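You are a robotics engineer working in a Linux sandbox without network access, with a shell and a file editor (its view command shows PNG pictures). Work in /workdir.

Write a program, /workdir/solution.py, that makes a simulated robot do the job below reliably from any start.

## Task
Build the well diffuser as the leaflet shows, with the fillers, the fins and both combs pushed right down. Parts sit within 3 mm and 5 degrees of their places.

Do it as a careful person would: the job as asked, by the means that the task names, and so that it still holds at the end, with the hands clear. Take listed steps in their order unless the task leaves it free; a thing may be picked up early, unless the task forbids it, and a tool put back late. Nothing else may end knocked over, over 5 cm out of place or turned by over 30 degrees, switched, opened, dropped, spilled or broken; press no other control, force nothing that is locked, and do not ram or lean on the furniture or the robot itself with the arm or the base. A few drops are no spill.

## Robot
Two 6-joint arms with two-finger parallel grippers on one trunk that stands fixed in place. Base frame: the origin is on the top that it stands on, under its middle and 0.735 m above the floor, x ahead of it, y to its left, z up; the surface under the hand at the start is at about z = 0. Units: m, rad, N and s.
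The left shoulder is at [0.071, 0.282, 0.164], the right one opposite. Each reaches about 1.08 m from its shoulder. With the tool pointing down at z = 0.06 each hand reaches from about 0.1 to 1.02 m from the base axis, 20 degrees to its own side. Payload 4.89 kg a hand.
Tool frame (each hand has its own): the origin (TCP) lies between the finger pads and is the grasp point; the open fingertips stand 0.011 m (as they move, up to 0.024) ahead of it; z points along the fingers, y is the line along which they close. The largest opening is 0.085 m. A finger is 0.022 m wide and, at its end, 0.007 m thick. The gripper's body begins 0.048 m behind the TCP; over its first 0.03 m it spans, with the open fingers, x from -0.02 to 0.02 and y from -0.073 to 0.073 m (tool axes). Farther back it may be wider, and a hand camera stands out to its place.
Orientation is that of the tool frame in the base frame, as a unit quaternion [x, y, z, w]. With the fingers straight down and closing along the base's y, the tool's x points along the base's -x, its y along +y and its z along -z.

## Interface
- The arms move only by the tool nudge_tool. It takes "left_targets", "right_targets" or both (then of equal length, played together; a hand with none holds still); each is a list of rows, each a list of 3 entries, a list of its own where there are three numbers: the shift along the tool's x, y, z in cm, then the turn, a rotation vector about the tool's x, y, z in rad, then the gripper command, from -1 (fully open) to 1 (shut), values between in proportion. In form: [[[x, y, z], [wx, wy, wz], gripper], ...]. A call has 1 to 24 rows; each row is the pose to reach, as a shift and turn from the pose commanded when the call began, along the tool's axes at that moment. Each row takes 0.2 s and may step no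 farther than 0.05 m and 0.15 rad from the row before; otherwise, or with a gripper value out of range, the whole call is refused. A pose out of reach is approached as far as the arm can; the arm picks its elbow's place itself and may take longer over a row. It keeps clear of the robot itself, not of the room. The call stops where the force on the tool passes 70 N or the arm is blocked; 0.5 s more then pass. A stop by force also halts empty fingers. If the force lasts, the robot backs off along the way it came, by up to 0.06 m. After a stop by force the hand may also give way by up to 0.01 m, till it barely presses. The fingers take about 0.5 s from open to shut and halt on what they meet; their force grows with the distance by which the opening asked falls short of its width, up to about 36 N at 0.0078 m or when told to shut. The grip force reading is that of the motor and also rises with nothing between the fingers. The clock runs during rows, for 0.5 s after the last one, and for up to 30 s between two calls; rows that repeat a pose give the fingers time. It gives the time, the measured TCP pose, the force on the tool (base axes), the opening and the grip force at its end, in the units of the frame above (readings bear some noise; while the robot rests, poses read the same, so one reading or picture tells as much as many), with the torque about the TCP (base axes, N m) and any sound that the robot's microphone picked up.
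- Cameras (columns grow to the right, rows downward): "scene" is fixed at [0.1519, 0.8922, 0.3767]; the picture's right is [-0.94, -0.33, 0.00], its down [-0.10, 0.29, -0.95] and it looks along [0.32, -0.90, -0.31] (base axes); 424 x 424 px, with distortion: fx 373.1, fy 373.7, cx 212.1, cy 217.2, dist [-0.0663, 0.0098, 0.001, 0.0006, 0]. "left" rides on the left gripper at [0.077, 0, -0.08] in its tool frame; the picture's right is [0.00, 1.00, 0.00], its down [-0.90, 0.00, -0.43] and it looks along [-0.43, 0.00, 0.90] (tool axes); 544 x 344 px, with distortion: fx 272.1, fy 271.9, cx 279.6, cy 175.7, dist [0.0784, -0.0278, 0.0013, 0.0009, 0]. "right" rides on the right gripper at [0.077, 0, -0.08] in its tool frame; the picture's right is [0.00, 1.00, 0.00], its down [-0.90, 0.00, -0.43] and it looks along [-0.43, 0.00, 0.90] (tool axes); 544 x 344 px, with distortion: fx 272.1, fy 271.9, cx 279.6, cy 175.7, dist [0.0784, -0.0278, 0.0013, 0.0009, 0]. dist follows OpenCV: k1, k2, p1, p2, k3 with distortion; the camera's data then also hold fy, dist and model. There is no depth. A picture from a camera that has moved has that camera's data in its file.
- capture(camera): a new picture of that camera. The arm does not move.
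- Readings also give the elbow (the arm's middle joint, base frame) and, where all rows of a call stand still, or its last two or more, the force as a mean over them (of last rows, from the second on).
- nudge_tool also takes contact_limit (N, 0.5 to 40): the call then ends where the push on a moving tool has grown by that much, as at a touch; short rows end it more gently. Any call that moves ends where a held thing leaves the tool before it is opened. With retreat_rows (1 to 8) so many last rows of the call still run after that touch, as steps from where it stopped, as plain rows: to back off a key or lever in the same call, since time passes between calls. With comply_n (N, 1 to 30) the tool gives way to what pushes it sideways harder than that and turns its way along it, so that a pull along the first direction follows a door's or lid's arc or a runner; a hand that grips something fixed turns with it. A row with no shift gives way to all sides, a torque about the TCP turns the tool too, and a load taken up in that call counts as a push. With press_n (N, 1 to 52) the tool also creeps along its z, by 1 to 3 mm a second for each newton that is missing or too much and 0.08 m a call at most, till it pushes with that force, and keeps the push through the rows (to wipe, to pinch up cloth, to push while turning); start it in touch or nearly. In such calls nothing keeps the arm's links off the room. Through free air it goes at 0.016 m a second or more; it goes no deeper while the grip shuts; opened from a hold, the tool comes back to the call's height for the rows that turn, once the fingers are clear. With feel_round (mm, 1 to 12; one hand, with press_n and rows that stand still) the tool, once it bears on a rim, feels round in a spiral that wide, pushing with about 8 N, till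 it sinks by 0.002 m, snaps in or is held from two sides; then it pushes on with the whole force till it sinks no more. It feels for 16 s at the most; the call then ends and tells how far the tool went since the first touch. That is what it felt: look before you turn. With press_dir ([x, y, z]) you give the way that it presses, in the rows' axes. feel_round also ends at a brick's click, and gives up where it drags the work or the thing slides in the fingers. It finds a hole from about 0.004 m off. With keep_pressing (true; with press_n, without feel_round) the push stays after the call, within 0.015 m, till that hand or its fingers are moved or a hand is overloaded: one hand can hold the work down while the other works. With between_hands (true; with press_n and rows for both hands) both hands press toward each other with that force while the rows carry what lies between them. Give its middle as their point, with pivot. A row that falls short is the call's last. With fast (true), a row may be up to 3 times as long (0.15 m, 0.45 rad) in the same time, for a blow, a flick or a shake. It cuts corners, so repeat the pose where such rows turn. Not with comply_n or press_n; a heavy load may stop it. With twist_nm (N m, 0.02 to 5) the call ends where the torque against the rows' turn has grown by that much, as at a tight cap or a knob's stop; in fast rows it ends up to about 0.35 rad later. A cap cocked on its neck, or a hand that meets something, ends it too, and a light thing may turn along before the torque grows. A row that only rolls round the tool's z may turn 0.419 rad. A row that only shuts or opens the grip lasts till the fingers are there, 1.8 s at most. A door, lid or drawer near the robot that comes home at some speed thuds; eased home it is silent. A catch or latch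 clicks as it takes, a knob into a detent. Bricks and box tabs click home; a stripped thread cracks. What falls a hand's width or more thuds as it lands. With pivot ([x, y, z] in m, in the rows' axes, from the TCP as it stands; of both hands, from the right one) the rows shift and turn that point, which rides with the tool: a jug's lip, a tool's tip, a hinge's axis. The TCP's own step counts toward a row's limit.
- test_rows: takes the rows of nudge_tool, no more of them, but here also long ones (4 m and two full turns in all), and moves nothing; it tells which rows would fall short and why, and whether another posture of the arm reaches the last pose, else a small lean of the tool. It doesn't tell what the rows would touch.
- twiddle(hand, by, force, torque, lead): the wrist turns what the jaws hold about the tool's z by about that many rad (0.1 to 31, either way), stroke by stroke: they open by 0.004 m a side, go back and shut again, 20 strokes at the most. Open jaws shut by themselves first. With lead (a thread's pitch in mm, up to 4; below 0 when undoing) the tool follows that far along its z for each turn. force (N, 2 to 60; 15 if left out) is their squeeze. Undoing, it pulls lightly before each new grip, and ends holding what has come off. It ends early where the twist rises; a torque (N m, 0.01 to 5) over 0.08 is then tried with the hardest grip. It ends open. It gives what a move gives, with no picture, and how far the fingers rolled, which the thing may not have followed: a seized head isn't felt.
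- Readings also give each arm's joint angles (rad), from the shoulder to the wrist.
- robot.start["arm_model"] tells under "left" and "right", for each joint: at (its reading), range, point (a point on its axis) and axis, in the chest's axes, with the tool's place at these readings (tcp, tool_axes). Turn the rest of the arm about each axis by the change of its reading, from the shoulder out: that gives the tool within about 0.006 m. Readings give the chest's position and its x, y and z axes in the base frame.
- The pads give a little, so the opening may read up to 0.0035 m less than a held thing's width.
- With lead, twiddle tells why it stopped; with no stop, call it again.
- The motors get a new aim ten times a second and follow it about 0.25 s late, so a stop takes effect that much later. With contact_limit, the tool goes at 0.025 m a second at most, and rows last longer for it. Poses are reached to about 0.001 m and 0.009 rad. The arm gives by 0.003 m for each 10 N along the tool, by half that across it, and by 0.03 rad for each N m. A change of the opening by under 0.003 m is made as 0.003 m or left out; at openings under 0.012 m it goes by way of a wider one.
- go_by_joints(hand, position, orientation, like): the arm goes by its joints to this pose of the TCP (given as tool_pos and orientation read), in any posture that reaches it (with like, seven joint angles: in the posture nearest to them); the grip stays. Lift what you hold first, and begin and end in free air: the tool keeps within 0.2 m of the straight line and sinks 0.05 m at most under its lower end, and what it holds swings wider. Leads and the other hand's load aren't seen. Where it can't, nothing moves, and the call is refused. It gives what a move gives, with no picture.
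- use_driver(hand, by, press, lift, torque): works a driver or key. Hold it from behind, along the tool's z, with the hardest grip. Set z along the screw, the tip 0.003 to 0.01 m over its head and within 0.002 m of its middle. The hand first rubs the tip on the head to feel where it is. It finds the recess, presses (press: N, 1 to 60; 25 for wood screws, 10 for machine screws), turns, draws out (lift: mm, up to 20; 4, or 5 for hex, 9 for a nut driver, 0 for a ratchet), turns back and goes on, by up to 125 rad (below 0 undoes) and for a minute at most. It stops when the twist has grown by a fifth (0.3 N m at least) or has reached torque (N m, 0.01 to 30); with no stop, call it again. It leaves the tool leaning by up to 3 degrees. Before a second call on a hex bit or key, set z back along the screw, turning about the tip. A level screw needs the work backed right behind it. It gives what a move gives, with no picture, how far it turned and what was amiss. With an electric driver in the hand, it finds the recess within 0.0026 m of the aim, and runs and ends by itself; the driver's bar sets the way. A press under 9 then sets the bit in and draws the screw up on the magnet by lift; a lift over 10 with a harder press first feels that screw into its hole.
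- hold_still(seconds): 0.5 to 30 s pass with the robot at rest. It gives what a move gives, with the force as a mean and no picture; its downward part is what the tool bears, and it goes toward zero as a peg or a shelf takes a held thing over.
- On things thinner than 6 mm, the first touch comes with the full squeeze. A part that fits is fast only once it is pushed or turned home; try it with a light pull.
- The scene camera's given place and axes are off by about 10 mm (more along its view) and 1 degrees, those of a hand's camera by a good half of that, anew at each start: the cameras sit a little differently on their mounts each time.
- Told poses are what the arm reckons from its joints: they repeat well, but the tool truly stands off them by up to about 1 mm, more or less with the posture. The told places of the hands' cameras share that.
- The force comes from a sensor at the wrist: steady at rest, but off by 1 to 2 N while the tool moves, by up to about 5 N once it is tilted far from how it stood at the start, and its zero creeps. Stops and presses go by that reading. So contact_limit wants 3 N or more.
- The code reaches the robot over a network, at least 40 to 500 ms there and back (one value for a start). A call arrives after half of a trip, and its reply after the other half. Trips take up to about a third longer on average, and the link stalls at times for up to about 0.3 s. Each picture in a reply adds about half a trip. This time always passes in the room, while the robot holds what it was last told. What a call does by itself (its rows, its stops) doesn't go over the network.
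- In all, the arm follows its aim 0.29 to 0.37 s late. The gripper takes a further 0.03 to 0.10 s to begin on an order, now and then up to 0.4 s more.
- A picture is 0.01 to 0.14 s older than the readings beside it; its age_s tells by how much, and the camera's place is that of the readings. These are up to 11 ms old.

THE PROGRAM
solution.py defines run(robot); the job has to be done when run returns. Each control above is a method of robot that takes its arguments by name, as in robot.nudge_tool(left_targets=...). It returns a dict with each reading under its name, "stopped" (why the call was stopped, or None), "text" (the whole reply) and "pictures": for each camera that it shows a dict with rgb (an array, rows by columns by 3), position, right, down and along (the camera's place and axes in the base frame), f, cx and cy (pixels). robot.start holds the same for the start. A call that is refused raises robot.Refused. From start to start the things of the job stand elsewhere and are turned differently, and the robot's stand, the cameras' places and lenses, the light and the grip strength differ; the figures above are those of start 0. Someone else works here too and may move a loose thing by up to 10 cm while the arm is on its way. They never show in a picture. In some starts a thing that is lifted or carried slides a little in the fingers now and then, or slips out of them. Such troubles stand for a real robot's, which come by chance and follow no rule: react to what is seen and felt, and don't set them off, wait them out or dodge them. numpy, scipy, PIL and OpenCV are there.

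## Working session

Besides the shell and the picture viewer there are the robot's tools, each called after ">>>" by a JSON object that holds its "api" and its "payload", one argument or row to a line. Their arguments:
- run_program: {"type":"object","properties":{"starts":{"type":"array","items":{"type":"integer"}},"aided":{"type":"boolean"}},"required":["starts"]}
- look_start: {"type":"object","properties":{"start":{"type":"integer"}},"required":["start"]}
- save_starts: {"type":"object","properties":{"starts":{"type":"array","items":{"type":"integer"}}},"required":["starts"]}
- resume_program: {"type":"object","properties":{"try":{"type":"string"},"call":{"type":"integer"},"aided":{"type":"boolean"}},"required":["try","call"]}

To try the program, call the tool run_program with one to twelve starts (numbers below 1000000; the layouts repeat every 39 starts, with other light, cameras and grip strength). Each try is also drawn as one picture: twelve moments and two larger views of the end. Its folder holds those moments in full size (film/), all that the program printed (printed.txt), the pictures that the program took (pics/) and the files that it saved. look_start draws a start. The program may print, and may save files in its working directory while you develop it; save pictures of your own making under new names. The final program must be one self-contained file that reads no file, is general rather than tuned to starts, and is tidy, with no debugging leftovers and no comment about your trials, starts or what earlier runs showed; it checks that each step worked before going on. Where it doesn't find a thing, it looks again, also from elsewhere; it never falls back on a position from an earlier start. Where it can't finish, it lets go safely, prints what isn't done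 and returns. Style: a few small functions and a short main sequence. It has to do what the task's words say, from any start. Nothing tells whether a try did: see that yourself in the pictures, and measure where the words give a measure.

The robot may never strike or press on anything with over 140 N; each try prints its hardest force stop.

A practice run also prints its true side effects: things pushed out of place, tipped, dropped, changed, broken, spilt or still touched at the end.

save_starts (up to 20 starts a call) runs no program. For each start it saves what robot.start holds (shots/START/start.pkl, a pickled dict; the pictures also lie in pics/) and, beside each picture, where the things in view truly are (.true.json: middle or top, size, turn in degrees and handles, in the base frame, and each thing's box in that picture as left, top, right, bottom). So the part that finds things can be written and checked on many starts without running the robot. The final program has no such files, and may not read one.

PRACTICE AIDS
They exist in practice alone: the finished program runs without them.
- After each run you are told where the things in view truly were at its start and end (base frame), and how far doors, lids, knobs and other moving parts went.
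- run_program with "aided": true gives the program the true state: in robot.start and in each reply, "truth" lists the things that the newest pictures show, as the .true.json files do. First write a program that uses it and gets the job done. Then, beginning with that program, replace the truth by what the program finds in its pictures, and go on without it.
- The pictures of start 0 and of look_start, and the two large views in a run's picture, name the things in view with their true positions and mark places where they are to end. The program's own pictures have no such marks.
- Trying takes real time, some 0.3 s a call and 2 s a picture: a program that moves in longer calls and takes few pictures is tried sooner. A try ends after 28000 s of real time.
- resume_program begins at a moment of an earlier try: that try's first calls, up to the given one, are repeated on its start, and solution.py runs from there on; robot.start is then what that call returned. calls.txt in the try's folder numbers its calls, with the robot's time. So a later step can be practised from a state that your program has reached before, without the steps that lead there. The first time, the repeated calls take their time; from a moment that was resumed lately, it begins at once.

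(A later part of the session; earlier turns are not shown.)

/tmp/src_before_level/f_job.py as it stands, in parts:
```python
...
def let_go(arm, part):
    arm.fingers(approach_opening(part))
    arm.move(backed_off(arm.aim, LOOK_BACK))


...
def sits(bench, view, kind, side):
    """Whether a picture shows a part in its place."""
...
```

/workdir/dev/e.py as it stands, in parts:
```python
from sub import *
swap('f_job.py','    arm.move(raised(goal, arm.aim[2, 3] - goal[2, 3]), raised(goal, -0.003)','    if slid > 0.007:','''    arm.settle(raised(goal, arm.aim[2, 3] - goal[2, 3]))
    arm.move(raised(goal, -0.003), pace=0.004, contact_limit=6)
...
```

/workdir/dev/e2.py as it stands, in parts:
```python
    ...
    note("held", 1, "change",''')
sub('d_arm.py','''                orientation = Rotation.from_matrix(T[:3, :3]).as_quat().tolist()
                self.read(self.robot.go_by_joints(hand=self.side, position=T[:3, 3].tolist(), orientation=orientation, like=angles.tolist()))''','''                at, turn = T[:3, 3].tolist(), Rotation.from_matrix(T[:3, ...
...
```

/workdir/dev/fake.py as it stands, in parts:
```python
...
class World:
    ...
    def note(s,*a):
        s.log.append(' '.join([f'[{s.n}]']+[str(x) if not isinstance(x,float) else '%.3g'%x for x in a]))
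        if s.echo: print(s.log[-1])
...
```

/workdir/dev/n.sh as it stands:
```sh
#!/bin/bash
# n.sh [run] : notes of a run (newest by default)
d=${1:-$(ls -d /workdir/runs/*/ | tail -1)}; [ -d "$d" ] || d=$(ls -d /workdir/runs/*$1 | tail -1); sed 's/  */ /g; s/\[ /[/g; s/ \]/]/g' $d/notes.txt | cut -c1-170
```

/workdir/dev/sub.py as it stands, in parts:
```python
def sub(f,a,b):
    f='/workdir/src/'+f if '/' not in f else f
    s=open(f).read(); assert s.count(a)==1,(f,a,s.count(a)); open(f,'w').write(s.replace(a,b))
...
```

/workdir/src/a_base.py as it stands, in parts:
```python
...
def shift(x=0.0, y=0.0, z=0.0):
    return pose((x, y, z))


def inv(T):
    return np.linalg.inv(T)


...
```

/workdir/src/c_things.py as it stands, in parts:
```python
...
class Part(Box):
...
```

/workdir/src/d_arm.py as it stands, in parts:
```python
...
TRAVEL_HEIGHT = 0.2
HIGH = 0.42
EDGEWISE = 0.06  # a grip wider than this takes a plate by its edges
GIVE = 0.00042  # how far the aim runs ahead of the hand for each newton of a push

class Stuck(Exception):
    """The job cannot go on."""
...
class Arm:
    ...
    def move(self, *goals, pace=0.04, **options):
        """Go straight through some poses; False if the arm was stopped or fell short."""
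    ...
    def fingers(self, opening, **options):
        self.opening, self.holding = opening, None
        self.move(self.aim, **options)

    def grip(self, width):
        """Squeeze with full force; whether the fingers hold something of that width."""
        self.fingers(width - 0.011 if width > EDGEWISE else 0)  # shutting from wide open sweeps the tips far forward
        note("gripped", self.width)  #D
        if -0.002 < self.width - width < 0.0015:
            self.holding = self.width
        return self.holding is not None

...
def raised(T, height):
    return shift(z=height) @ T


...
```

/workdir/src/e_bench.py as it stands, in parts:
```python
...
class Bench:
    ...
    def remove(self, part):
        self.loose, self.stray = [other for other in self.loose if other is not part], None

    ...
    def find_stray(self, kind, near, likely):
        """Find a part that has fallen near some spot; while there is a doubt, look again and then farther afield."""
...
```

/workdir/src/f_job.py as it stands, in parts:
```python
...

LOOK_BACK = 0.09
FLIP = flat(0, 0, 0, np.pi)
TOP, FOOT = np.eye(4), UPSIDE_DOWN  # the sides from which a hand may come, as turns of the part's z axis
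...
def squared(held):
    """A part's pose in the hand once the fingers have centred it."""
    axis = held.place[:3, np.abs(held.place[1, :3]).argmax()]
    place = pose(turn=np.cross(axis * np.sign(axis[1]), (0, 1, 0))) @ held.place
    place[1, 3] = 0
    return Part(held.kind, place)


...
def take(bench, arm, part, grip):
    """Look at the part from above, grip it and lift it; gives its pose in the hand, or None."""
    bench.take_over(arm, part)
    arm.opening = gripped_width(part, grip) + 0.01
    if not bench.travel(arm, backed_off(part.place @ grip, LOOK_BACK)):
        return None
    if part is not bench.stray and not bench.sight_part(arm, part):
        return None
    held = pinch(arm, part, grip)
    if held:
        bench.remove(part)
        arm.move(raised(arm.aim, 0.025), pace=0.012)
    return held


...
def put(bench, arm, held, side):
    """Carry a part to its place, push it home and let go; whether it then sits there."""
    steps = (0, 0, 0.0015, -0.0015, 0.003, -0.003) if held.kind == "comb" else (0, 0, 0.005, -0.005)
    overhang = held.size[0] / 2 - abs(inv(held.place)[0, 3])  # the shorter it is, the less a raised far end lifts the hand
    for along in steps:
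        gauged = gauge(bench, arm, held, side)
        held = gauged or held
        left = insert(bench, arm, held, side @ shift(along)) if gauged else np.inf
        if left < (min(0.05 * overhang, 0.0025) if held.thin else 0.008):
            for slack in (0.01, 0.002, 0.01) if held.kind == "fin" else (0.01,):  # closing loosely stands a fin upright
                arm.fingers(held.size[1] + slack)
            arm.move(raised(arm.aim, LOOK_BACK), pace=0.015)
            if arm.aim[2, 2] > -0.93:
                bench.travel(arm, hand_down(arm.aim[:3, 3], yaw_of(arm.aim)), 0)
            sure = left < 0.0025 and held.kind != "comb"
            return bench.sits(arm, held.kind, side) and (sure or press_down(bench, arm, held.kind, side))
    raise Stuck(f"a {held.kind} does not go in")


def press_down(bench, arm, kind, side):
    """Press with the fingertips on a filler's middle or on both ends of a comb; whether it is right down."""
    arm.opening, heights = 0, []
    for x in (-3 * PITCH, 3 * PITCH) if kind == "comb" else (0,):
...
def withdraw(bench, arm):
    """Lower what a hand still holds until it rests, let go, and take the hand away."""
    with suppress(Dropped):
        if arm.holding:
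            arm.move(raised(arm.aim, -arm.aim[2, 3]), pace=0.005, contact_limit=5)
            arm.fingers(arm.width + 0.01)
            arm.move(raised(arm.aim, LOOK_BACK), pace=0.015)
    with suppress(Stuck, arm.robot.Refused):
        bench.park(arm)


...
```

View /tmp/m.png

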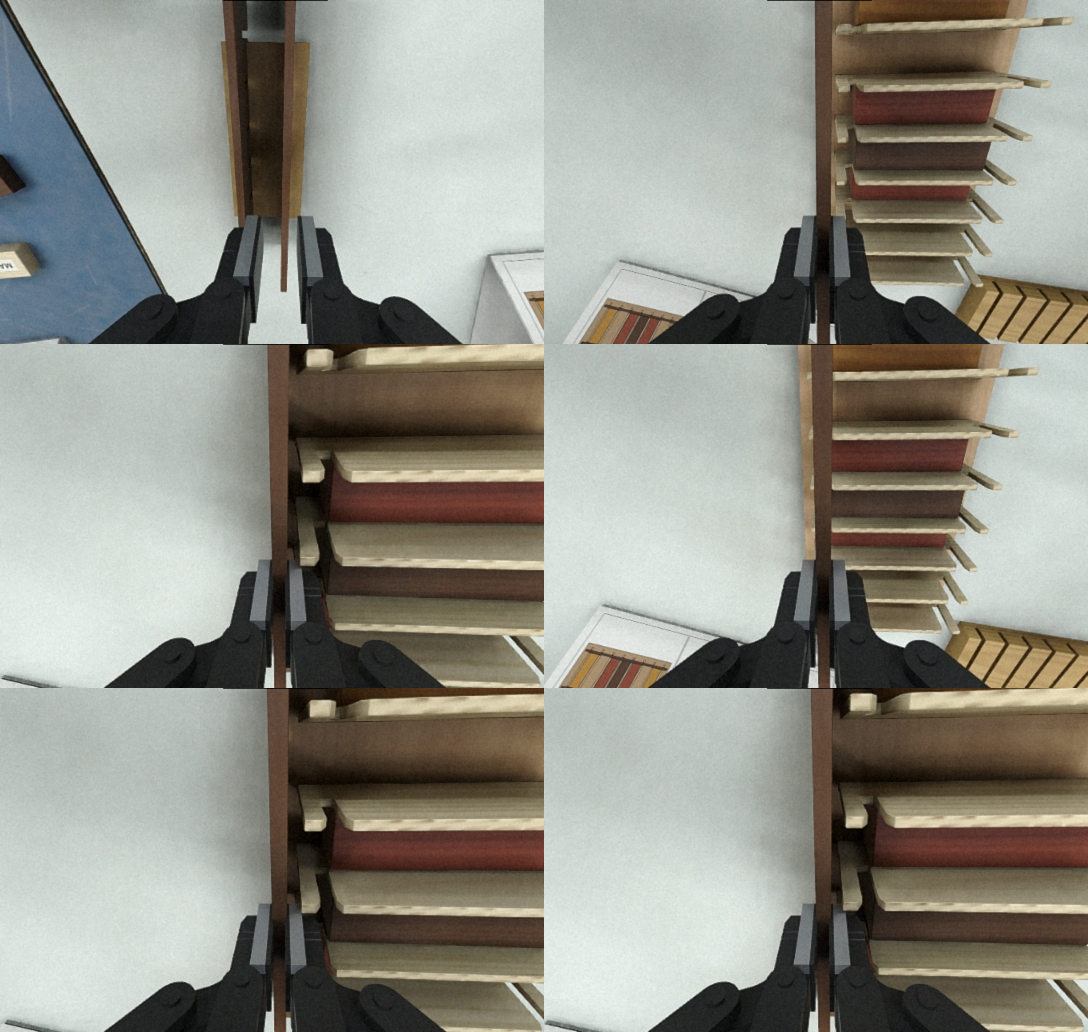

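```bash
cd /workdir; cat src/c_ustrays.py; grep -h "== comb" runs/0[4-7]*/notes.txt | sed 's/  */ /g; s/\[ /[/g' | awk -F'[' '{print $5}' | awk '{print $1}' | sort | uniq -c | sort -rn | head; cat dev/trace.py | head -60
```

```text
# ---------------------------------------------------------------- a part that has fallen

UPSIDE_DOWN = pose(turn=(np.pi, 0, 0))


def unexplained(view, wood, known):
    """Per pixel, how much its colour speaks for or against a stray part of this wood."""
    own = view.wood(wood)
    gain = np.where(own, 1, -1).astype(np.float32)
    for box in known:
        area = ndimage.binary_dilation(view.covered([box]), iterations=2)
        gain[area] = np.clip(gain[area], -0.3, 0.1 if own[area].sum() > 0.45 * area.sum() else 0.4)
    gain[view.covered(view.fingers)] = 0
    return cv2.GaussianBlur(gain, (0, 0), 1.5)


def cover(views, gains, size, turns, spots):
    """For many poses of a block, how well its faces cover the unexplained wood in all pictures."""
    steps = [(np.arange(n) + 0.5) / n - 0.5 for n in np.minimum(size // 0.01 + 1, 7)]
    total = 0
    for axis in range(3):
        face = np.stack(np.meshgrid(*steps[:axis], [0.5], *steps[axis + 1:]), -1).reshape(-1, 3) * size @ turns.transpose(0, 2, 1)
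        for view, gain in zip(views, gains):
            facing = np.sum(turns[:, :, axis] * (view.eye - spots), 1) / np.linalg.norm(view.eye - spots, axis=1) ** 3 * view.eye[2] ** 2
            points = spots[:, None] + np.sign(facing)[:, None, None] * face
            total += sample(gain, view.project(points)).mean(1) * np.abs(facing) * size.min() / size[axis]
    return total / len(views)


def best_cover(views, gains, size, near, reach, chance):
    """Breed poses of a block about some spot towards the one that covers best."""
    n = 3000
    rolls = np.where(chance.random(n) < 0.6, chance.integers(2, size=n) * np.pi / 2, chance.uniform(0, np.pi, n))
    turns = Rotation.from_euler("ZX", np.column_stack([chance.uniform(0, np.pi, n), rolls])).as_matrix()
    spots = chance.uniform((-reach, -reach, -0.1), (reach, reach, 0.1), (n, 3)) + (*near[:2], 0)
    levers = np.array([0.03, 0.4 * size[0], 0.4 * size[0]])
    for stride in np.geomspace(0.02, 0.0015, 20):
        spots[:, 2] = np.maximum(spots[:, 2], np.abs(turns[:, 2]) @ size / 2)
        scores = cover(views, gains, size, turns, spots) - 0.3 * np.linalg.norm(spots[:, :2] - near[:2], axis=1) - spots[:, 2]
        parents = np.repeat(np.argsort(-scores)[:40], 12)
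        noise = stride * chance.normal(size=(2, len(parents), 3)) * chance.random((2, len(parents), 3))
        noise[:, 0] = 0
        spots = spots[parents] + np.einsum("nij,nj->ni", turns[parents], noise[0] * (size[0] / 0.08, 1, 1))
        turns = turns[parents] @ Rotation.from_rotvec(noise[1] / levers).as_matrix()
    return pose(spots[0], Rotation.from_matrix(turns[0]).as_rotvec())


def cut_contrast(views, part, hidden):
    """How clearly a part's notches or holes show where they should; a middling value if no picture can tell."""
    points = part.cuts()
    contrasts = []
    for view in views:
        eye = apply(inv(part.place), view.eye)
        if (abs(eye[1]) / 0.3 if part.thin else -eye[2] / 0.5) > np.linalg.norm(eye):
            light = np.log(view.light + 0.002)
            light[view.covered([*view.fingers, *hidden])] = np.nan
            left, cut, right = sample(light, view.project(apply(part.place, [points + (x, 0, 0) for x in (-0.008, 0, 0.008)])), np.nan)
            contrasts += [*np.minimum(np.linalg.norm(cut - left, axis=1), np.linalg.norm(cut - right, axis=1))]
    contrasts = np.array(contrasts)[np.isfinite(contrasts)]
    return np.median(contrasts) if len(contrasts) else 0.4


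def right_way_up(views, part, hidden=()):
    """The part as it is, or turned over if its cuts show clearly better that way."""
    turned = Part(part.kind, part.place @ UPSIDE_DOWN)
    note("  cuts", [round(float(cut_contrast(views, way, hidden)), 2) for way in (part, turned)])  #D
    return turned if cut_contrast(views, turned, hidden) > 1.3 * cut_contrast(views, part, hidden) + 0.03 else part


def laid_flat(part):
    """A part that lies about flat on the bench top, set quite flat."""
    axis = np.abs(part.place[2, :3]).argmax()
    up = part.place[:3, axis] * np.sign(part.place[2, axis])
    place = pose(turn=np.cross(up, (0, 0, 1))) @ part.place
    place[:3, 3] = *part.place[:2, 3], part.size[axis] / 2
    return Part(part.kind, place) if apart(part, place, part.place) < 0.005 else part


def rolled(part, roll):
    """A turn of a part about its lower edge, in its own frame."""
    return pose((0, 0, -part.size[2] / 2), (roll, 0, 0)) @ shift(z=part.size[2] / 2)


def slot_poses(part, place):
    """Poses of a plate whose foot is at about the same spot: down in a slot there, or leaning on its rim."""
    upright = flat(*apply(place, (0, 0, -part.size[2] / 2))[:2], KINDS[part.kind][2], yaw_of(place))
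    return [upright] + [raised(upright, 0.014) @ rolled(part, roll) for roll in (-0.6, -0.4, -0.2, 0.2, 0.4, 0.6)]


def locate_stray(views, kind, known, near, likely):
    """A part in any pose near a spot or at some likely ones, and how sure that is."""
    def fit(guess):
        place, share, _ = fit_pose(views, part.outline, guess, [0.005] * 3 + [0.1] * 3, cores, (6, 4, 2, 2))
        covering = cover(views, gains, part.size, place[None, :3, :3], place[None, :3, 3])[0]
        solid = rigid if part.thin and abs(place[2, 1]) < 0.3 else rigid + slotted
        points = apply(place, LATTICE * part.size * 0.8)
        clash = sum(np.mean(box.distance(points) == 0) for box in solid) + np.mean(points[:, 2] < -0.005)
        note("  stray?", share, covering, clash, place[:3, 3], place[2, :3])  #D
        return share + 0.5 * min(covering, 0.6) - 2 * clash, place

    def refine(best):
        for change in changes:
            best = max(best, fit(best[1] @ change), key=itemgetter(0))
        return best

    part, chance = Part(kind, np.eye(4)), np.random.default_rng(len(views))
    gains = [unexplained(view, part.wood, known) for view in views]
    cores = [Box(box.size - 0.003, box.place) for box in known]
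    rigid = [Box(box.size - (0, 0, 0.012 * box.thin), box.place) for box in known
             if isinstance(box, Part) and {box.kind, kind} != {"fin", "comb"}]  # those two interlock
    slotted = [Box(box.size - 0.006, box.place) for box in known if not isinstance(box, Part)]  # they take upright plates only
    guesses = [place for place in likely if np.linalg.norm(place[:2, 3] - near[:2]) < 0.2]
    changes = [pose(turn=(k * np.pi / 4, 0, 0)) for k in (1, 2, 3)]
    if part.thin:
        guesses += [guess for place in guesses if place[2, 2] > 0.8 for guess in slot_poses(part, place)]
        changes = [shift(x) for x in (-0.04, 0.04, -0.02, 0.02, -0.01, 0.01)]
        changes += [shift(z=z) @ rolled(part, roll) for z in (-0.005, 0.005, 0) for roll in (-0.045, 0.045, 0)]
    guesses += [best_cover(views, gains, part.size, near, reach, chance) for reach in (0.06, 0.1, 0.15, 0.25)]
    best_of = {round(2.4 * abs(place[2, 1])): (score, place)  # upright, leaning and lying
               for score, place in sorted(map(fit, guesses), key=itemgetter(0))}
    score, place = max(map(refine, best_of.values()), key=itemgetter(0))
    return right_way_up(views, laid_flat(Part(kind, place if place[2, 2] > 0 else place @ UPSIDE_DOWN))), score
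    171 
     24 -0.068
     14 0.068
      6 0.034
      2 0.
      1 0.101
      1 0.038
      1 -0.034
      1 -0.006
      1 -0.


import pickle as _pk, zlib as _z, traceback as _tb
_run = run
_CALLS = []; _NOTES = []; _ECHO = False
def note(*a):
    def f(x):
        if isinstance(x, np.ndarray): return np.array2string(x, precision=3 if np.abs(x).max() < 1.0 and x.size<4 else 1, suppress_small=True)
        if isinstance(x, (float, np.floating)): return '%.3g' % x
        return str(x)
    _NOTES.append(' '.join(['[%d]' % len(_CALLS), *map(f, a)]))
    if _ECHO: print(_NOTES[-1])
def truth(arm, held):
    T = [t for t in _CALLS[-1][2].get('truth', []) if held.kind.split()[-1] in t['name']]
    if T:
        t = min(T, key=lambda t: np.linalg.norm(t['centre'] - arm.tool[:3, 3])); P = arm.tool @ held.place
        note('true in hand', apply(inv(P), t['centre']) * 1e3, 'tilt', t['tilt'])
def leans(arm):
    note('leans', [t['tilt'] for t in _CALLS[-1][2].get('truth', []) if t['name'] == 'plywood fin' and t['tilt']])
class _Proxy:
    def __init__(self, robot): self._r = robot; self.start = robot.start; self.Refused = robot.Refused
    def __getattr__(self, name):
        def call(**kw):
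            try: r = getattr(self._r, name)(**kw)
            except self.Refused as e:
                _CALLS.append((name, kw, ('refused', str(e)))); note('REFUSED', name, str(e)[:150]); raise
            _CALLS.append((name, kw, r))
            t = r.get('text', '')
            for line in t.split('\n'):
                if any(w in line for w in ('sound', 'thud', 'click', 'left the', 'slipped', 'heard')): note('TEXT', line[:200])
            return r
        return call
def run(robot):
    try: _run(_Proxy(robot))
    except Exception: print(_tb.format_exc())
    finally: open('notes.txt', 'w').write('\n'.join(_NOTES) + '\n'); _pk.dump((robot.start, _CALLS), open('calls.pkl', 'wb'))
def true_stray(part):
    T = [t for c in _CALLS[-8:] if isinstance(c[2], dict) for t in c[2].get('truth', []) if part.kind in t['name'].replace(' well', '')]
    if T:
        t = min(T, key=lambda t: np.linalg.norm(t['centre'] - part.place[:3, 3]))
        note('true stray off', (t['centre'] - part.place[:3, 3]) * 1e3, 'tilt', t['tilt'], 'mine %.0f' % np.degrees(np.arccos(np.clip(part.place[2, 2], -1, 1))), t['foot_top_z'])
```

```bash
cd /workdir; grep -h "== comb" runs/0[4-8]*/notes.txt | sed 's/  */ /g; s/\[ /[/g' | awk -F'[' '{print $NF}' | awk '{print $1}' | sort | uniq -c | sort -rn | head -5; echo; for f in $(grep -l "== comb" runs/0[5-8]*/notes.txt); do sed 's/  */ /g; s/\[ /[/g' $f | awk -v f=$f '/== comb/{if(n)print f,g,n; n=0; split($0,a,"["); split(a[length(a)],b," "); g=b[1]; c=1} /rested/{if(c)n++} END{print f,g,n}'; done | awk '{print $2,$3}' | sort | uniq -c | sort -k2,2 -k3,3n; grep -n "def fit_standing" -A34 src/c_things.py;  grep -n "def ends_fit" -A14 src/c_things.py; grep -n "^KINDS" -A8 src/*.py
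```

```text
    135 0.068
     97 -0.068
     19 0.
      8 0.034
      4 -0.034

      3 -0. 1
      2 -0.034 1
      1 -0.034 2
     62 -0.068 1
      2 -0.068 2
     11 0. 1
      1 0. 2
      1 0.034 0
      4 0.034 1
      1 0.034 6
      2 0.068 0
     99 0.068 1
      2 0.068 2
      2 0.068 4
      1 0.097 1
224:def fit_standing(above, beside, part, hidden, others):
225-    """The pose of a loose part from close by, or None if it is not about where it was."""
226-    score, place = locate_one(above, part, hidden)
227-    if part.thin:
228-        place = place @ shift(-(inv(part.place) @ place)[0, 3])
229-        samples = part.uprights(apply(inv(place), beside.eye))
230-        samples = samples[~np.any([box.hides(beside.eye, apply(place, samples[:, :3])) for box in others], 0)]
231-        place = best_shift(beside, Part(part.kind, place), samples, np.arange(-0.03, 0.03, 0.0004), stiffness=1)
232-    views, reaches = ([above, beside], (3, 2, 2)) if part.thin else ([above], (6, 4, 2, 2))
233-    place, share, loose = fit_pose(views, part.own_edges, place, LEVEL, others, reaches)
234-    note("part", part.kind, score, share, loose[[0, 1, 5]] * 1e3, (inv(part.place) @ place)[:2, 3] * 1e3, yaw_of(inv(part.place) @ place) * 1e3)  #D
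235-    good = share > 0.55 and loose[0] < 0.002 and (ends_fit(beside, part, place, others) if part.thin else score > 0.5)
236-    return place if good else None
237-
238-
239-def seated(above, beside, part, others):
240-    """Whether two pictures show a thin part level in its place; a fin may lean in its groove, but not perch on its end."""
241-    def fit(pitch):
242-        guess = leaning @ pose((0, 0, abs(pitch) * part.size[0] / 2), (0, pitch, 0))
243-        return fit_pose([above, beside], part.own_edges, guess, (0.005, 0.002, 0.003, 0.03, 0.03, 0.01), others, (3, 2, 2))
244-
245-    score, top = locate_one(above, part, [])
246-    foot = shift(z=-part.size[2] / 2)
247-    leaning = part.place @ foot @ pose(turn=(-(inv(part.place) @ top)[1, 3] / part.size[2], 0, 0)) @ inv(foot)
248-    place, share, _ = fit(0)
249-    ends = apply(inv(part.place) @ place, [(s * part.size[0] / 2, 0, 0) for s in (-1, 1)])
250-    note("  seated", ends.mean(0)[0] * 1e3, ends[:, 2] * 1e3, part.kind, score, share)  #D
251-    if np.abs(ends[:, 2]).max() > 0.03 * part.size[0]:
252-        return False
253-    if part.kind == "comb":  # the fins hide its slots, but also fix it lengthwise
254-        return score > 0.45 and share > 0.55
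255-    perched = any(fit(pitch)[1] > share + 0.1 for pitch in (-0.077, 0.077))
256-    return not perched and abs(ends[:, 0].mean()) < 0.003 and ends_fit(beside, part, place, others)
257-
258-
217:def ends_fit(view, part, place, others):
218-    """Whether a picture from the side shows a thin part's ends and notches where a pose has them."""
219-    share = fit_pose([view], part.uprights, place, [1e-6] * 6, others, (2,))[1]
220-    note("  ends", share)  #D
221-    return share > 0.47
222-
223-
224-def fit_standing(above, beside, part, hidden, others):
225-    """The pose of a loose part from close by, or None if it is not about where it was."""
226-    score, place = locate_one(above, part, hidden)
227-    if part.thin:
228-        place = place @ shift(-(inv(part.place) @ place)[0, 3])
229-        samples = part.uprights(apply(inv(place), beside.eye))
230-        samples = samples[~np.any([box.hides(beside.eye, apply(place, samples[:, :3])) for box in others], 0)]
231-        place = best_shift(beside, Part(part.kind, place), samples, np.arange(-0.03, 0.03, 0.0004), stiffness=1)
src/c_things.py:88:KINDS = {  # size (long side first, then the gripped one), wood, height of the middle as laid out
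src/c_things.py-89-    "low filler": ((0.1, 0.029, 0.024), "yellow", 0.012),
src/c_things.py-90-    "middling filler": ((0.1, 0.029, 0.036), "red", 0.018),
src/c_things.py-91-    "high filler": ((0.1, 0.029, 0.048), "walnut", 0.024),
src/c_things.py-92-    "fin": ((0.13, 0.004, 0.074), "ply", 0.045),
src/c_things.py-93-    "comb": ((0.266, 0.006, 0.064), "walnut", 0.040),
src/c_things.py-94-}
src/c_things.py-95-ROWS = {"fin": (8, 0.028, (0.08, 0.23, 0.026)), "comb": (2, 0.036, (0.16, 0.064, 0.026))}  # count, spacing, stand
src/c_things.py-96-
```

```bash
cd /workdir/dev; cat > e_tmp.py <<'EOF'
from sub import *
f='f_job.py'
sub(f,'''            return bench.sits(arm, held.kind, side) and (sure or press_down(bench, arm, held.kind, side))
    raise Stuck(f"a {held.kind} does not go in")
''','''            return bench.sits(arm, held.kind, side) and (sure or press_down(bench, arm, held.kind, side))
    _, aside, high = (inv(bench.board @ side) @ arm.tool @ held.place)[:3, 3]
    if held.kind != "comb" or abs(aside) > 0.005 or high > 0.04:
        raise Stuck(f"a {held.kind} does not go in")
    arm.let_go()  # the fins' notches hold it up, so it can be measured and taken afresh
    return False
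''')
sub(f,'''        bench.remove(part)
        bench.find_stray(kind, (part.place if misses else arm.tool)[:3, 3], [part.place, bench.board @ home])
''','''        bench.remove(part)
        perches = [raised(bench.board @ home, part.size[2] / 2)] if kind == "comb" else []
        bench.find_stray(kind, (part.place if misses else arm.tool)[:3, 3], [part.place, bench.board @ home, *perches])
''')
sub(f,'''            arm.fingers(arm.width + 0.01)
            arm.move(raised(arm.aim, LOOK_BACK), pace=0.015)
''','''            arm.let_go()
''')
sub('d_arm.py','''    def grip(self, width):''','''    def let_go(self):
        self.fingers(self.width + 0.01)
        self.move(raised(self.aim, LOOK_BACK), pace=0.015)

    def grip(self, width):''')
sub(f,'LOOK_BACK = 0.09\n','')
sub('d_arm.py','HIGH = 0.42\n','HIGH = 0.42\nLOOK_BACK = 0.09\n')
EOF
python3 e_tmp.py; rm e_tmp.py
cat > inject_slide.py <<'EOF'


_take, _grips, _seen = take, grips, set()
def take(bench, arm, part, grip):
    n = len(bench.fitted)
    if part.kind == "comb" and n == 14 and n not in _seen:
        _seen.add(n)
        off = 0.008 * (1 if int(abs(bench.board[0, 3]) * 1000) % 2 else -1)
        held = _take(bench, arm, part, grip @ shift(off))
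        note("INJECTED", off)
        return held and Part(held.kind, held.place @ inv(inv(grip @ shift(off))) @ inv(grip) if False else squared(Part(held.kind, inv(grip))).place)
    return _take(bench, arm, part, grip)
_install = install
def install(bench, kind, home):
    if len(_CALLS) > 1500: raise Stuck("cap")
    return _install(bench, kind, home)
_put = put
def put(*a):
    if len(_CALLS) > 1300: raise Stuck("cap")
    return _put(*a)
EOF
cd ..; dev/build.sh dev/inject_slide.py
```

```text
1805 solution.py
```

>>> {"api": "run_program", "payload": {
  "starts": [335,334,337,339,342,340],
  "aided": false
}}

```text
start 335: the program ran to its end; ended at 1073 s after 763 calls; force stops 0; side effects: none; picture: runs/093_start335/film.png
truly, at the start (base frame, m): grooved backboard middle [0.266, 0.123, 0.016], turned -166.0 degrees; low well filler middle [0.244, -0.029, 0.012], turned 98.0 degrees; low well filler middle [0.291, -0.143, 0.012], turned -81.0 degrees; middling well filler middle [0.318, -0.225, 0.018], turned -106.0 degrees; middling well filler middle [0.391, -0.076, 0.018], turned -13.0 degrees; high well filler middle [0.43, -0.205, 0.024], turned 26.0 degrees; plywood fin middle [0.448, 0.496, 0.045], turned 4.0 degrees; plywood fin middle [0.45, 0.468, 0.045], turned 4.0 degrees; plywood fin middle [0.451, 0.44, 0.045], turned 4.0 degrees; plywood fin middle [0.453, 0.413, 0.045], turned 4.0 degrees; plywood fin middle [0.455, 0.385, 0.045], turned 4.0 degrees; plywood fin middle [0.456, 0.357, 0.045], turned 4.0 degrees; plywood fin middle [0.458, 0.329, 0.045], turned 4.0 degrees; plywood fin middle [0.46, 0.301, 0.045], turned 4.0 degrees; walnut comb middle [0.293, -0.329, 0.04], turned -19.0 degrees; walnut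 comb middle [0.282, -0.364, 0.04], turned -19.0 degrees
truly, at the end (base frame, m): grooved backboard middle [0.267, 0.123, 0.016], turned -165.0 degrees; low well filler middle [0.168, 0.097, 0.03], turned 15.0 degrees; low well filler middle [0.365, 0.15, 0.03], turned 15.0 degrees; middling well filler middle [0.299, 0.132, 0.036], turned 15.0 degrees; middling well filler middle [0.234, 0.114, 0.036], turned 15.0 degrees; high well filler middle [0.267, 0.123, 0.042], turned -165.0 degrees; plywood fin middle [0.382, 0.155, 0.045], turned -75.0 degrees; plywood fin middle [0.349, 0.146, 0.045], turned -75.0 degrees; plywood fin middle [0.316, 0.137, 0.045], turned -75.0 degrees; plywood fin middle [0.283, 0.128, 0.045], turned -75.0 degrees; plywood fin middle [0.25, 0.119, 0.045], turned -75.0 degrees; plywood fin middle [0.218, 0.11, 0.045], turned -75.0 degrees; plywood fin middle [0.185, 0.101, 0.045], turned -75.0 degrees; plywood fin middle [0.152, 0.092, 0.045], turned -75.0 degrees; walnut comb middle [0.282, 0.071, 0.05], turned 16.0 degrees; walnut comb middle [0.237, 0.23, 0.003], turned 15.0 degrees
Not finished: a comb does not go in. Still to go in: comb

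start 334: the program ran to its end; ended at 1150 s after 817 calls; force stops 0; side effects: none; picture: runs/093_start334/film.png
truly, at the start (base frame, m): grooved backboard middle [0.347, 0.075, 0.016], turned -88.0 degrees; low well filler middle [0.146, -0.099, 0.012], turned -103.0 degrees; middling well filler middle [0.316, -0.227, 0.018], turned -82.0 degrees; middling well filler middle [0.381, -0.121, 0.018], turned -92.0 degrees; high well filler middle [0.456, -0.176, 0.024], turned -94.0 degrees; plywood fin middle [0.338, 0.513, 0.045], turned 12.0 degrees; plywood fin middle [0.344, 0.486, 0.045], turned 12.0 degrees; plywood fin middle [0.35, 0.459, 0.045], turned 12.0 degrees; plywood fin middle [0.355, 0.431, 0.045], turned 12.0 degrees; plywood fin middle [0.361, 0.404, 0.045], turned 12.0 degrees; plywood fin middle [0.367, 0.376, 0.045], turned 12.0 degrees; plywood fin middle [0.372, 0.349, 0.045], turned 12.0 degrees; plywood fin middle [0.378, 0.322, 0.045], turned 12.0 degrees; walnut comb middle [0.215, -0.3, 0.04], turned -10.0 degrees; walnut comb middle [0.209, -0.335, 0.04], turned -10.0 degrees; leaflet middle [0.603, 0.078, 0.133], turned -95.0 degrees
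truly, at the end (base frame, m): grooved backboard middle [0.343, 0.074, 0.016], turned -88.0 degrees; low well filler middle [0.347, -0.028, 0.03], turned 92.0 degrees; low well filler middle [0.34, 0.175, 0.03], turned -88.0 degrees; middling well filler middle [0.342, 0.108, 0.036], turned -88.0 degrees; middling well filler middle [0.344, 0.04, 0.036], turned -88.0 degrees; high well filler middle [0.343, 0.074, 0.042], turned -88.0 degrees; plywood fin middle [0.339, 0.193, 0.045], turned 2.0 degrees; plywood fin middle [0.34, 0.159, 0.045], turned 2.0 degrees; plywood fin middle [0.341, 0.125, 0.045], turned 2.0 degrees; plywood fin middle [0.342, 0.091, 0.045], turned 2.0 degrees; plywood fin middle [0.344, 0.057, 0.045], turned 2.0 degrees; plywood fin middle [0.345, 0.023, 0.045], turned 2.0 degrees; plywood fin middle [0.346, -0.011, 0.045], turned 2.0 degrees; plywood fin middle [0.347, -0.045, 0.045], turned 2.0 degrees; walnut comb middle [0.397, 0.076, 0.05], turned -88.0 degrees; walnut comb middle [0.289, 0.072, 0.05], turned 92.0 degrees

start 337: the program ran to its end; ended at 1071 s after 807 calls; force stops 0; side effects: none; picture: runs/093_start337/film.png
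truly, at the start (base frame, m): grooved backboard middle [0.236, 0.053, 0.016], turned 23.0 degrees; low well filler middle [0.295, -0.217, 0.012], turned -90.0 degrees; middling well filler middle [0.235, -0.271, 0.018], turned -101.0 degrees; high well filler middle [0.439, -0.237, 0.024], turned -105.0 degrees; plywood fin middle [0.429, 0.424, 0.045], turned -4.0 degrees; plywood fin middle [0.427, 0.396, 0.045], turned -4.0 degrees; plywood fin middle [0.425, 0.368, 0.045], turned -4.0 degrees; plywood fin middle [0.423, 0.34, 0.045], turned -4.0 degrees; plywood fin middle [0.421, 0.312, 0.045], turned -4.0 degrees; plywood fin middle [0.419, 0.284, 0.045], turned -4.0 degrees; plywood fin middle [0.416, 0.256, 0.045], turned -4.0 degrees; plywood fin middle [0.414, 0.228, 0.045], turned -4.0 degrees; walnut comb middle [0.327, -0.344, 0.04], turned 3.0 degrees; walnut comb middle [0.329, -0.38, 0.04], turned 3.0 degrees; leaflet middle [0.637, 0.079, 0.133], turned -97.0 degrees; four-inch tile block middle [0.536, 0.667, 0.051], turned -91.0 degrees
truly, at the end (base frame, m): grooved backboard middle [0.234, 0.055, 0.016], turned 22.0 degrees; low well filler middle [0.14, 0.016, 0.03], turned 23.0 degrees; low well filler middle [0.329, 0.094, 0.03], turned 22.0 degrees; middling well filler middle [0.265, 0.068, 0.036], turned -157.0 degrees; middling well filler middle [0.203, 0.042, 0.036], turned 23.0 degrees; high well filler middle [0.234, 0.055, 0.042], turned 23.0 degrees; plywood fin middle [0.344, 0.101, 0.045], turned -67.0 degrees; plywood fin middle [0.313, 0.088, 0.045], turned -67.0 degrees; plywood fin middle [0.281, 0.075, 0.045], turned -67.0 degrees; plywood fin middle [0.25, 0.062, 0.045], turned -67.0 degrees; plywood fin middle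 [0.218, 0.049, 0.045], turned -68.0 degrees; plywood fin middle [0.187, 0.036, 0.045], turned -68.0 degrees; plywood fin middle [0.156, 0.023, 0.045], turned -68.0 degrees; plywood fin middle [0.124, 0.01, 0.045], turned -68.0 degrees; walnut comb middle [0.255, 0.005, 0.05], turned -158.0 degrees; walnut comb middle [0.213, 0.105, 0.05], turned -158.0 degrees

start 339: the program ran to its end; ended at 1000 s after 751 calls; force stops 0; side effects: none; picture: runs/093_start339/film.png
truly, at the start (base frame, m): grooved backboard middle [0.214, 0.072, 0.016], turned -13.0 degrees; low well filler middle [0.265, -0.082, 0.012], turned -91.0 degrees; low well filler middle [0.133, -0.095, 0.012], turned -121.0 degrees; middling well filler middle [0.11, -0.213, 0.018], turned -97.0 degrees; middling well filler middle [0.376, -0.139, 0.018], turned 104.0 degrees; high well filler middle [0.297, -0.213, 0.024], turned -99.0 degrees; plywood fin middle [0.314, 0.492, 0.045], turned -10.0 degrees; plywood fin middle [0.309, 0.464, 0.045], turned -10.0 degrees; plywood fin middle [0.304, 0.437, 0.045], turned -10.0 degrees; plywood fin middle [0.299, 0.409, 0.045], turned -10.0 degrees; plywood fin middle [0.294, 0.382, 0.045], turned -10.0 degrees; plywood fin middle [0.289, 0.354, 0.045], turned -10.0 degrees; plywood fin middle [0.284, 0.326, 0.045], turned -10.0 degrees; plywood fin middle [0.279, 0.299, 0.045], turned -10.0 degrees; walnut comb middle [0.311, -0.325, 0.04], turned -29.0 degrees; walnut comb middle [0.293, -0.357, 0.04], turned -29.0 degrees
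truly, at the end (base frame, m): grooved backboard middle [0.214, 0.076, 0.016], turned -14.0 degrees; low well filler middle [0.313, 0.051, 0.03], turned -14.0 degrees; low well filler middle [0.115, 0.101, 0.03], turned -14.0 degrees; middling well filler middle [0.181, 0.084, 0.036], turned -14.0 degrees; middling well filler middle [0.247, 0.068, 0.036], turned 166.0 degrees; high well filler middle [0.215, 0.076, 0.042], turned -14.0 degrees; plywood fin middle [0.099, 0.106, 0.045], turned -104.0 degrees; plywood fin middle [0.132, 0.098, 0.045], turned -104.0 degrees; plywood fin middle [0.165, 0.089, 0.045], turned -104.0 degrees; plywood fin middle [0.198, 0.081, 0.045], turned -104.0 degrees; plywood fin middle [0.231, 0.072, 0.045], turned -104.0 degrees; plywood fin middle [0.264, 0.064, 0.045], turned -104.0 degrees; plywood fin middle [0.297, 0.055, 0.045], turned -104.0 degrees; plywood fin middle [0.33, 0.047, 0.045], turned -104.0 degrees; walnut comb middle [0.228, 0.129, 0.05], turned -14.0 degrees; walnut comb middle [0.2, -0.039, 0.003], turned -14.0 degrees
Not finished: a comb does not go in. Still to go in: comb

start 342: the program ran to its end; ended at 1041 s after 725 calls; force stops 0; side effects: none; picture: runs/093_start342/film.png
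truly, at the start (base frame, m): grooved backboard middle [0.213, 0.116, 0.016], turned -90.0 degrees; low well filler middle [0.411, 0.013, 0.012], turned -90.0 degrees; low well filler middle [0.188, -0.07, 0.012], turned -109.0 degrees; middling well filler middle [0.273, -0.232, 0.018], turned -86.0 degrees; middling well filler middle [0.458, -0.067, 0.018], turned -82.0 degrees; high well filler middle [0.424, -0.218, 0.024], turned -128.0 degrees; plywood fin middle [0.418, 0.42, 0.045], turned -8.0 degrees; plywood fin middle [0.414, 0.393, 0.045], turned -8.0 degrees; plywood fin middle [0.41, 0.365, 0.045], turned -8.0 degrees; plywood fin middle [0.406, 0.337, 0.045], turned -8.0 degrees; plywood fin middle [0.402, 0.31, 0.045], turned -8.0 degrees; plywood fin middle [0.398, 0.282, 0.045], turned -8.0 degrees; plywood fin middle [0.394, 0.254, 0.045], turned -8.0 degrees; plywood fin middle [0.39, 0.227, 0.045], turned -8.0 degrees; walnut comb middle [0.424, -0.329, 0.04], turned 19.0 degrees; walnut comb middle [0.436, -0.363, 0.04], turned 19.0 degrees
truly, at the end (base frame, m): grooved backboard middle [0.215, 0.118, 0.016], turned -90.0 degrees; low well filler middle [0.215, 0.22, 0.03], turned -90.0 degrees; middling well filler middle [0.215, 0.152, 0.036], turned -90.0 degrees; high well filler middle [0.215, 0.118, 0.042], turned -90.0 degrees; plywood fin middle [0.214, 0.237, 0.045], turned 1.0 degrees; plywood fin middle [0.215, 0.203, 0.045], turned 1.0 degrees; plywood fin middle [0.215, 0.169, 0.045], turned 1.0 degrees; plywood fin middle [0.215, 0.135, 0.045], turned 1.0 degrees; plywood fin middle [0.215, 0.101, 0.045], turned 0.0 degrees; plywood fin middle [0.216, 0.066, 0.045], turned 0.0 degrees; plywood fin middle [0.216, 0.033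, 0.045], turned 0.0 degrees; plywood fin middle [0.216, -0.001, 0.045], turned 0.0 degrees; walnut comb middle [0.269, 0.118, 0.05], turned 90.0 degrees; walnut comb middle [0.102, 0.118, 0.003], turned 91.0 degrees; leaflet middle [0.553, -0.945, 0.133], turned -97.0 degrees; maple sample middle [0.339, -0.694, 0.008], turned -102.0 degrees
Not finished: a comb does not go in. Still to go in: comb

start 340: the program ran to its end; ended at 828 s after 608 calls; force stops 0; side effects: none; picture: runs/093_start340/film.png
truly, at the start (base frame, m): grooved backboard middle [0.268, 0.141, 0.016], turned 8.0 degrees; low well filler middle [0.343, -0.028, 0.012], turned -62.0 degrees; low well filler middle [0.162, -0.066, 0.012], turned -75.0 degrees; middling well filler middle [0.158, -0.173, 0.018], turned -94.0 degrees; middling well filler middle [0.444, -0.11, 0.018], turned -98.0 degrees; high well filler middle [0.409, -0.242, 0.024], turned -82.0 degrees; plywood fin middle [0.473, 0.515, 0.045], turned -9.0 degrees; plywood fin middle [0.469, 0.487, 0.045], turned -9.0 degrees; plywood fin middle [0.464, 0.46, 0.045], turned -9.0 degrees; plywood fin middle [0.459, 0.432, 0.045], turned -9.0 degrees; plywood fin middle [0.455, 0.404, 0.045], turned -9.0 degrees; plywood fin middle [0.45, 0.377, 0.045], turned -9.0 degrees; plywood fin middle [0.446, 0.349, 0.045], turned -9.0 degrees; plywood fin middle [0.441, 0.322, 0.045], turned -9.0 degrees; walnut comb middle [0.302, -0.32, 0.04], turned -9.0 degrees; walnut comb middle [0.297, -0.356, 0.04], turned -9.0 degrees
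truly, at the end (base frame, m): grooved backboard middle [0.269, 0.144, 0.016], turned 8.0 degrees; low well filler middle [0.168, 0.129, 0.03], turned -172.0 degrees; low well filler middle [0.37, 0.157, 0.03], turned 8.0 degrees; middling well filler middle [0.302, 0.148, 0.036], turned 8.0 degrees; middling well filler middle [0.235, 0.139, 0.036], turned 8.0 degrees; high well filler middle [0.268, 0.143, 0.042], turned 8.0 degrees; plywood fin middle [0.386, 0.16, 0.045], turned -82.0 degrees; plywood fin middle [0.353, 0.155, 0.045], turned -82.0 degrees; plywood fin middle [0.319, 0.15, 0.045], turned -82.0 degrees; plywood fin middle [0.285, 0.146, 0.045], turned -82.0 degrees; plywood fin middle [0.252, 0.141, 0.045], turned -82.0 degrees; plywood fin middle [0.218, 0.137, 0.045], turned -82.0 degrees; plywood fin middle [0.184, 0.132, 0.045], turned -82.0 degrees; plywood fin middle [0.151, 0.127, 0.045], turned -82.0 degrees; walnut comb middle [0.276, 0.09, 0.05], turned 8.0 degrees; walnut comb middle [0.297, -0.355, 0.04], turned -9.0 degrees
Not finished: the comb cannot be handed over. Still to go in: comb
```

```bash
cd /workdir/dev; for s in 335 334 337 339 342 340; do echo "--- $s"; ./n.sh 093_start$s | awk '/== comb/{p=1} p' | grep -E "== comb|INJ|fed False|  end| end |stray |pressed|pushed|DROP|seated" | cut -c1-110 | tr '\n' ';' | cut -c1-1900; echo; done
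```

```text
--- 335
[581] == comb right at [0.29 -0.332 0.04] grip [-0.247 0. 0.969] [-0.006 0. 0.047];[608] end -5.55e-14;[620] pushed False off [0.631 0.43 0.024] [0. -0.7 3.9];[628] seated -1.38 [0.363 0.756] comb 0.731 0.917;[640] pressed down [-0.884 -0.584];[645] == comb left at [0.279 -0.366 0.04] grip [0. -0. 1.] [0.068 -0. 0.036];[661] INJECTED -0.008;[674] end 2.4;[682] fed False left 31.9;[690] end 1.9;[699] fed False left 31.7;[706] end 0.1;[713] fed False left 30.8;[721] end 3;[734] pushed False off [-0. -0.1 20.5] [0.5 -0.4 0.7];[743] end 0.4;[750] fed False left 31.8;

--- 334
[555] == comb left at [0.217 -0.304 0.04] grip [0. -0. 1.] [0.068 -0. 0.036];[582] end -0.7;[593] pushed False off [0.327 0.209 -0.34] [-1.3 0.2 3.5];[601] seated 0.632 [0.787 -0.336] comb 0.755 0.878;[613] pressed down [0.396 0.396];[621] == comb left at [0.21 -0.339 0.04] grip [-0. -0. 1.] [-0.068 0. 0.036];[640] INJECTED -0.008;[651] end -0.4;[659] fed False left 31.6;[669] end 0.3;[676] fed False left 31.5;[684] end -1.39e-14;[690] fed False left 31.8;[698] end -0.9;[705] fed False left 32.0;[714] end -0.1;[720] fed False left 31.4;[728] end -2.3;[736] fed False left 31.8;[763] stray 0.802 [0.288 0.079 0.082] [0.001 -0.005 1.];[765] == comb left at [0.288 0.079 0.082] grip [0. -0. 1.] [0.068 -0. 0.036];[783] end -1.1;[794] pushed False off [0.15 -0.122 -0.039] [-0.4 0.6 2.9];[802] seated 0.0743 [0.607 -0.359] comb 0.81 0.864;[814] pressed down [0.617 0.917];

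--- 337
[546] == comb right at [0.328 -0.347 0.04] grip [0. -0. 1.] [0.068 -0. 0.036];[572] end 0.8;[583] pushed False off [0.692 0.762 -0.233] [-0.9 0. -0.4];[591] seated -0.608 [-1.1 -0.2] comb 0.776 0.857;[603] pressed down [-1. -0.8];[608] == comb right at [0.33 -0.383 0.04] grip [0. -0. 1.] [0.068 -0. 0.036];[624] INJECTED -0.008;[637] end 0.1;[645] fed False left 32.0;[653] end 0.1;[660] fed False left 31.9;[668] end 0;[673] fed False left 31.7;[682] end 0.3;[689] fed False left 31.7;[697] end 0.2;[702] fed False left 32.0;[713] end 0.1;[721] fed False left 31.3;[752] stray 0.849 [0.208 0.103 0.082] [0.001 -0.002 1.];[754] == comb left at [0.208 0.103 0.082] grip [-0. -0. 1.] [-0.068 0. 0.036];[771] end 0.2;[784] pushed False off [-0.318 0.243 -0.112] [0.7 -0.6 0.];[792] seated 0.33 [-0.133 0.073] comb 0.747 0.919;[804] pressed down [0.305 0.305];

--- 339
[561] == comb right at [0.309 -0.328 0.04] grip [0. -0. 1.] [0.068 -0. 0.036];[588] end 0.4;[600] pushed False off [-0.141 0.546 -0.221] [-0.1 -1.2 3.5];[608] seated -0.0305 [0.511 0.567] comb 0.778 0.844;[620] pressed down [-0.543 -0.143];[637] == comb left at [0.292 -0.359 0.04] grip [0. -0. 1.] [0.068 -0. 0.036];[652] INJECTED 0.008;[663] end 3;[672] fed False left 31.6;[680] end 0.3;[689] fed False left 31.3;[699] end -0.1;[706] fed False left 31.5;[717] end 0.6;[724] fed False left 31.5;[732] end 2.9;[739] fed False left 32.0;

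--- 342
[551] == comb right at [0.427 -0.329 0.04] grip [-0. -0. 1.] [-0.068 0. 0.036];[576] end 0.1;[588] pushed False off [0.238 -0.107 -0.112] [-0.1 0.4 0.1];[596] seated 0.308 [0.584 0.677] comb 0.763 0.897;[608] pressed down [0.249 0.149];[610] == comb right at [0.439 -0.363 0.04] grip [-0. -0. 1.] [-0.068 0. 0.036];[624] INJECTED -0.008;[636] end -0.9;[642] fed False left 31.6;[652] end -3;[659] fed False left 31.5;[667] end -0.6;[679] pushed False off [-0.1 0.1 20.9] [-0.3 1.5 2.9];[687] end -2.8;[695] fed False left 31.7;[703] end -0.1;[713] pushed False off [0.4 -1. 20.7] [0. -0.8 0.4];

--- 340
[529] == comb right at [0.299 -0.323 0.04] grip [0. -0. 1.] [0. -0. 0.042];[554] end 0;[564] pushed False off [0.19 0.17 -0.042] [2.3 0.5 4.2];[572] seated 0.603 [-0.578 0.236] comb 0.652 0.862;[584] pressed down [-0.525 -0.725];[586] == comb right at [0.293 -0.358 0.04] grip [-0. -0. 1.] [-0.068 0. 0.036];[602] INJECTED -0.008;
```

```bash
cd /workdir/dev; for s in 335 339 342; do echo "--- $s"; ./n.sh 093_start$s | awk '/INJ/{p=1} p' | grep -vE "board |stray\?| push |swayed" | cut -c1-150; done; echo; echo --- 340;  ./n.sh 093_start340 | tail -8; tail -12 ../runs/093_start340/calls.txt
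```

```text
--- 335
[661] INJECTED -0.008
[673] rested [0.773 0.188 0.615] [1.7 2.2 0.3] [0.4 0. 0.1]
[674] end 2.4
[682] fed False left 31.9
[689] rested [-0.102 0.012 -0.056] [2. -2.3 -2.7] [2. 0.1 0.3]
[690] end 1.9
[699] fed False left 31.7
[705] rested [0.055 -0.414 0.612] [1.8 0.2 -0.7] [0.5 0.4 -1.]
[706] end 0.1
[713] fed False left 30.8
[720] rested [0.534 0.191 -0.828] [3.7 -0.7 -2.8] [0.3 0.6 1.9]
[721] end 3
[732] lowered True off [-0. -0.1 20.5] [0.9 0.1 0.9]
[734] pushed False off [-0. -0.1 20.5] [0.5 -0.4 0.7]
[742] rested [-0.388 -0.623 -0.139] [0.2 -4.3 2.7] [0.9 1.1 0.2]
[743] end 0.4
[750] fed False left 31.8
[757] rested [0. -0.1 3.5] [0.2 -2.1 2.5] [0.4 1.3 0.2]
--- 339
[652] INJECTED 0.008
[662] rested [-0.237 -0.021 -0.436] [-4.2 -1.5 -4.7] [-1.8 0.8 7.8]
[663] end 3
[672] fed False left 31.6
[679] rested [0.715 -0.582 -0.044] [-3.7 2.6 0.8] [-1. -0.7 1.4]
[680] end 0.3
[689] fed False left 31.3
[698] rested [-0.435 0.837 -0.073] [3.9 -3.3 2.3] [-2.2 0.2 4.1]
[699] end -0.1
[706] fed False left 31.5
[716] rested [0.095 0.457 -0.097] [-0. -1.9 0.6] [-0.3 -0.9 1.3]
[717] end 0.6
[724] fed False left 31.5
[731] rested [1.2 -0.7 -0.1] [0.2 0.7 2.] [-0.4 -0.9 1.1]
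[732] end 2.9
[739] fed False left 32.0
[745] rested [-0.4 0.2 5.7] [4.4 1.4 3.6] [-1.4 -3.7 2.]
--- 342
[624] INJECTED -0.008
[635] rested [0.462 -0.804 -0.106] [-1.4 -1.4 5.4] [-0.6 -1.4 3.4]
[636] end -0.9
[642] fed False left 31.6
[651] rested [-0.83 -0.176 -0.176] [1.4 -0.1 -2.5] [-0.2 -0.8 3.6]
[652] end -3
[659] fed False left 31.5
[666] rested [-0.108 -0.37 -0.235] [1.4 0.1 -3.] [0.1 1.4 1.8]
[667] end -0.6
[677] lowered True off [-0.2 0.4 21.] [0.2 0.1 0.4]
[679] pushed False off [-0.1 0.1 20.9] [-0.3 1.5 2.9]
[686] rested [-0.736 -0.601 0.062] [1.4 0. 5.4] [-0.2 -0.6 4.2]
[687] end -2.8
[695] fed False left 31.7
[702] rested [0.741 0.788 -0.02] [-2.8 1.5 -5.4] [-0.7 -0.4 5.8]
[703] end -0.1
[711] lowered True off [0.4 -1.1 20.7] [-0.4 -0.8 0.2]
[713] pushed False off [0.4 -1. 20.7] [0. -0.8 0.4]
[719] rested [0. 0.5 2.8] [-1.4 -6.3 -3.6] [-3. -2.5 2.4]

--- 340
[583] push 15 -> [-0.8 -0.2 3.3] [0.1 -0.4 0.2]
[584] pressed down [-0.525 -0.725]
[586] == comb right at [0.293 -0.358 0.04] grip [-0. -0. 1.] [-0.068 0. 0.036]
[595] part comb 0.703 0.795 [0.157 0.078 0.963] [-2.3 -2.9] -3.11
[595] ends 0.727
[600] pinch True [0.314 -0.165 -0.395] [0.2 0.4 0.3]
[601] gripped 0.006
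[602] INJECTED -0.008
597 808.4 s nudge_tool
598 809.3 s nudge_tool
599 810.3 s nudge_tool
600 812.7 s nudge_tool
601 814.0 s nudge_tool
602 815.4 s nudge_tool
603 817.9 s nudge_tool
604 819.5 s nudge_tool
605 821.4 s nudge_tool
606 821.5 s test_rows
607 827.1 s nudge_tool
608 828.1 s nudge_tool
```

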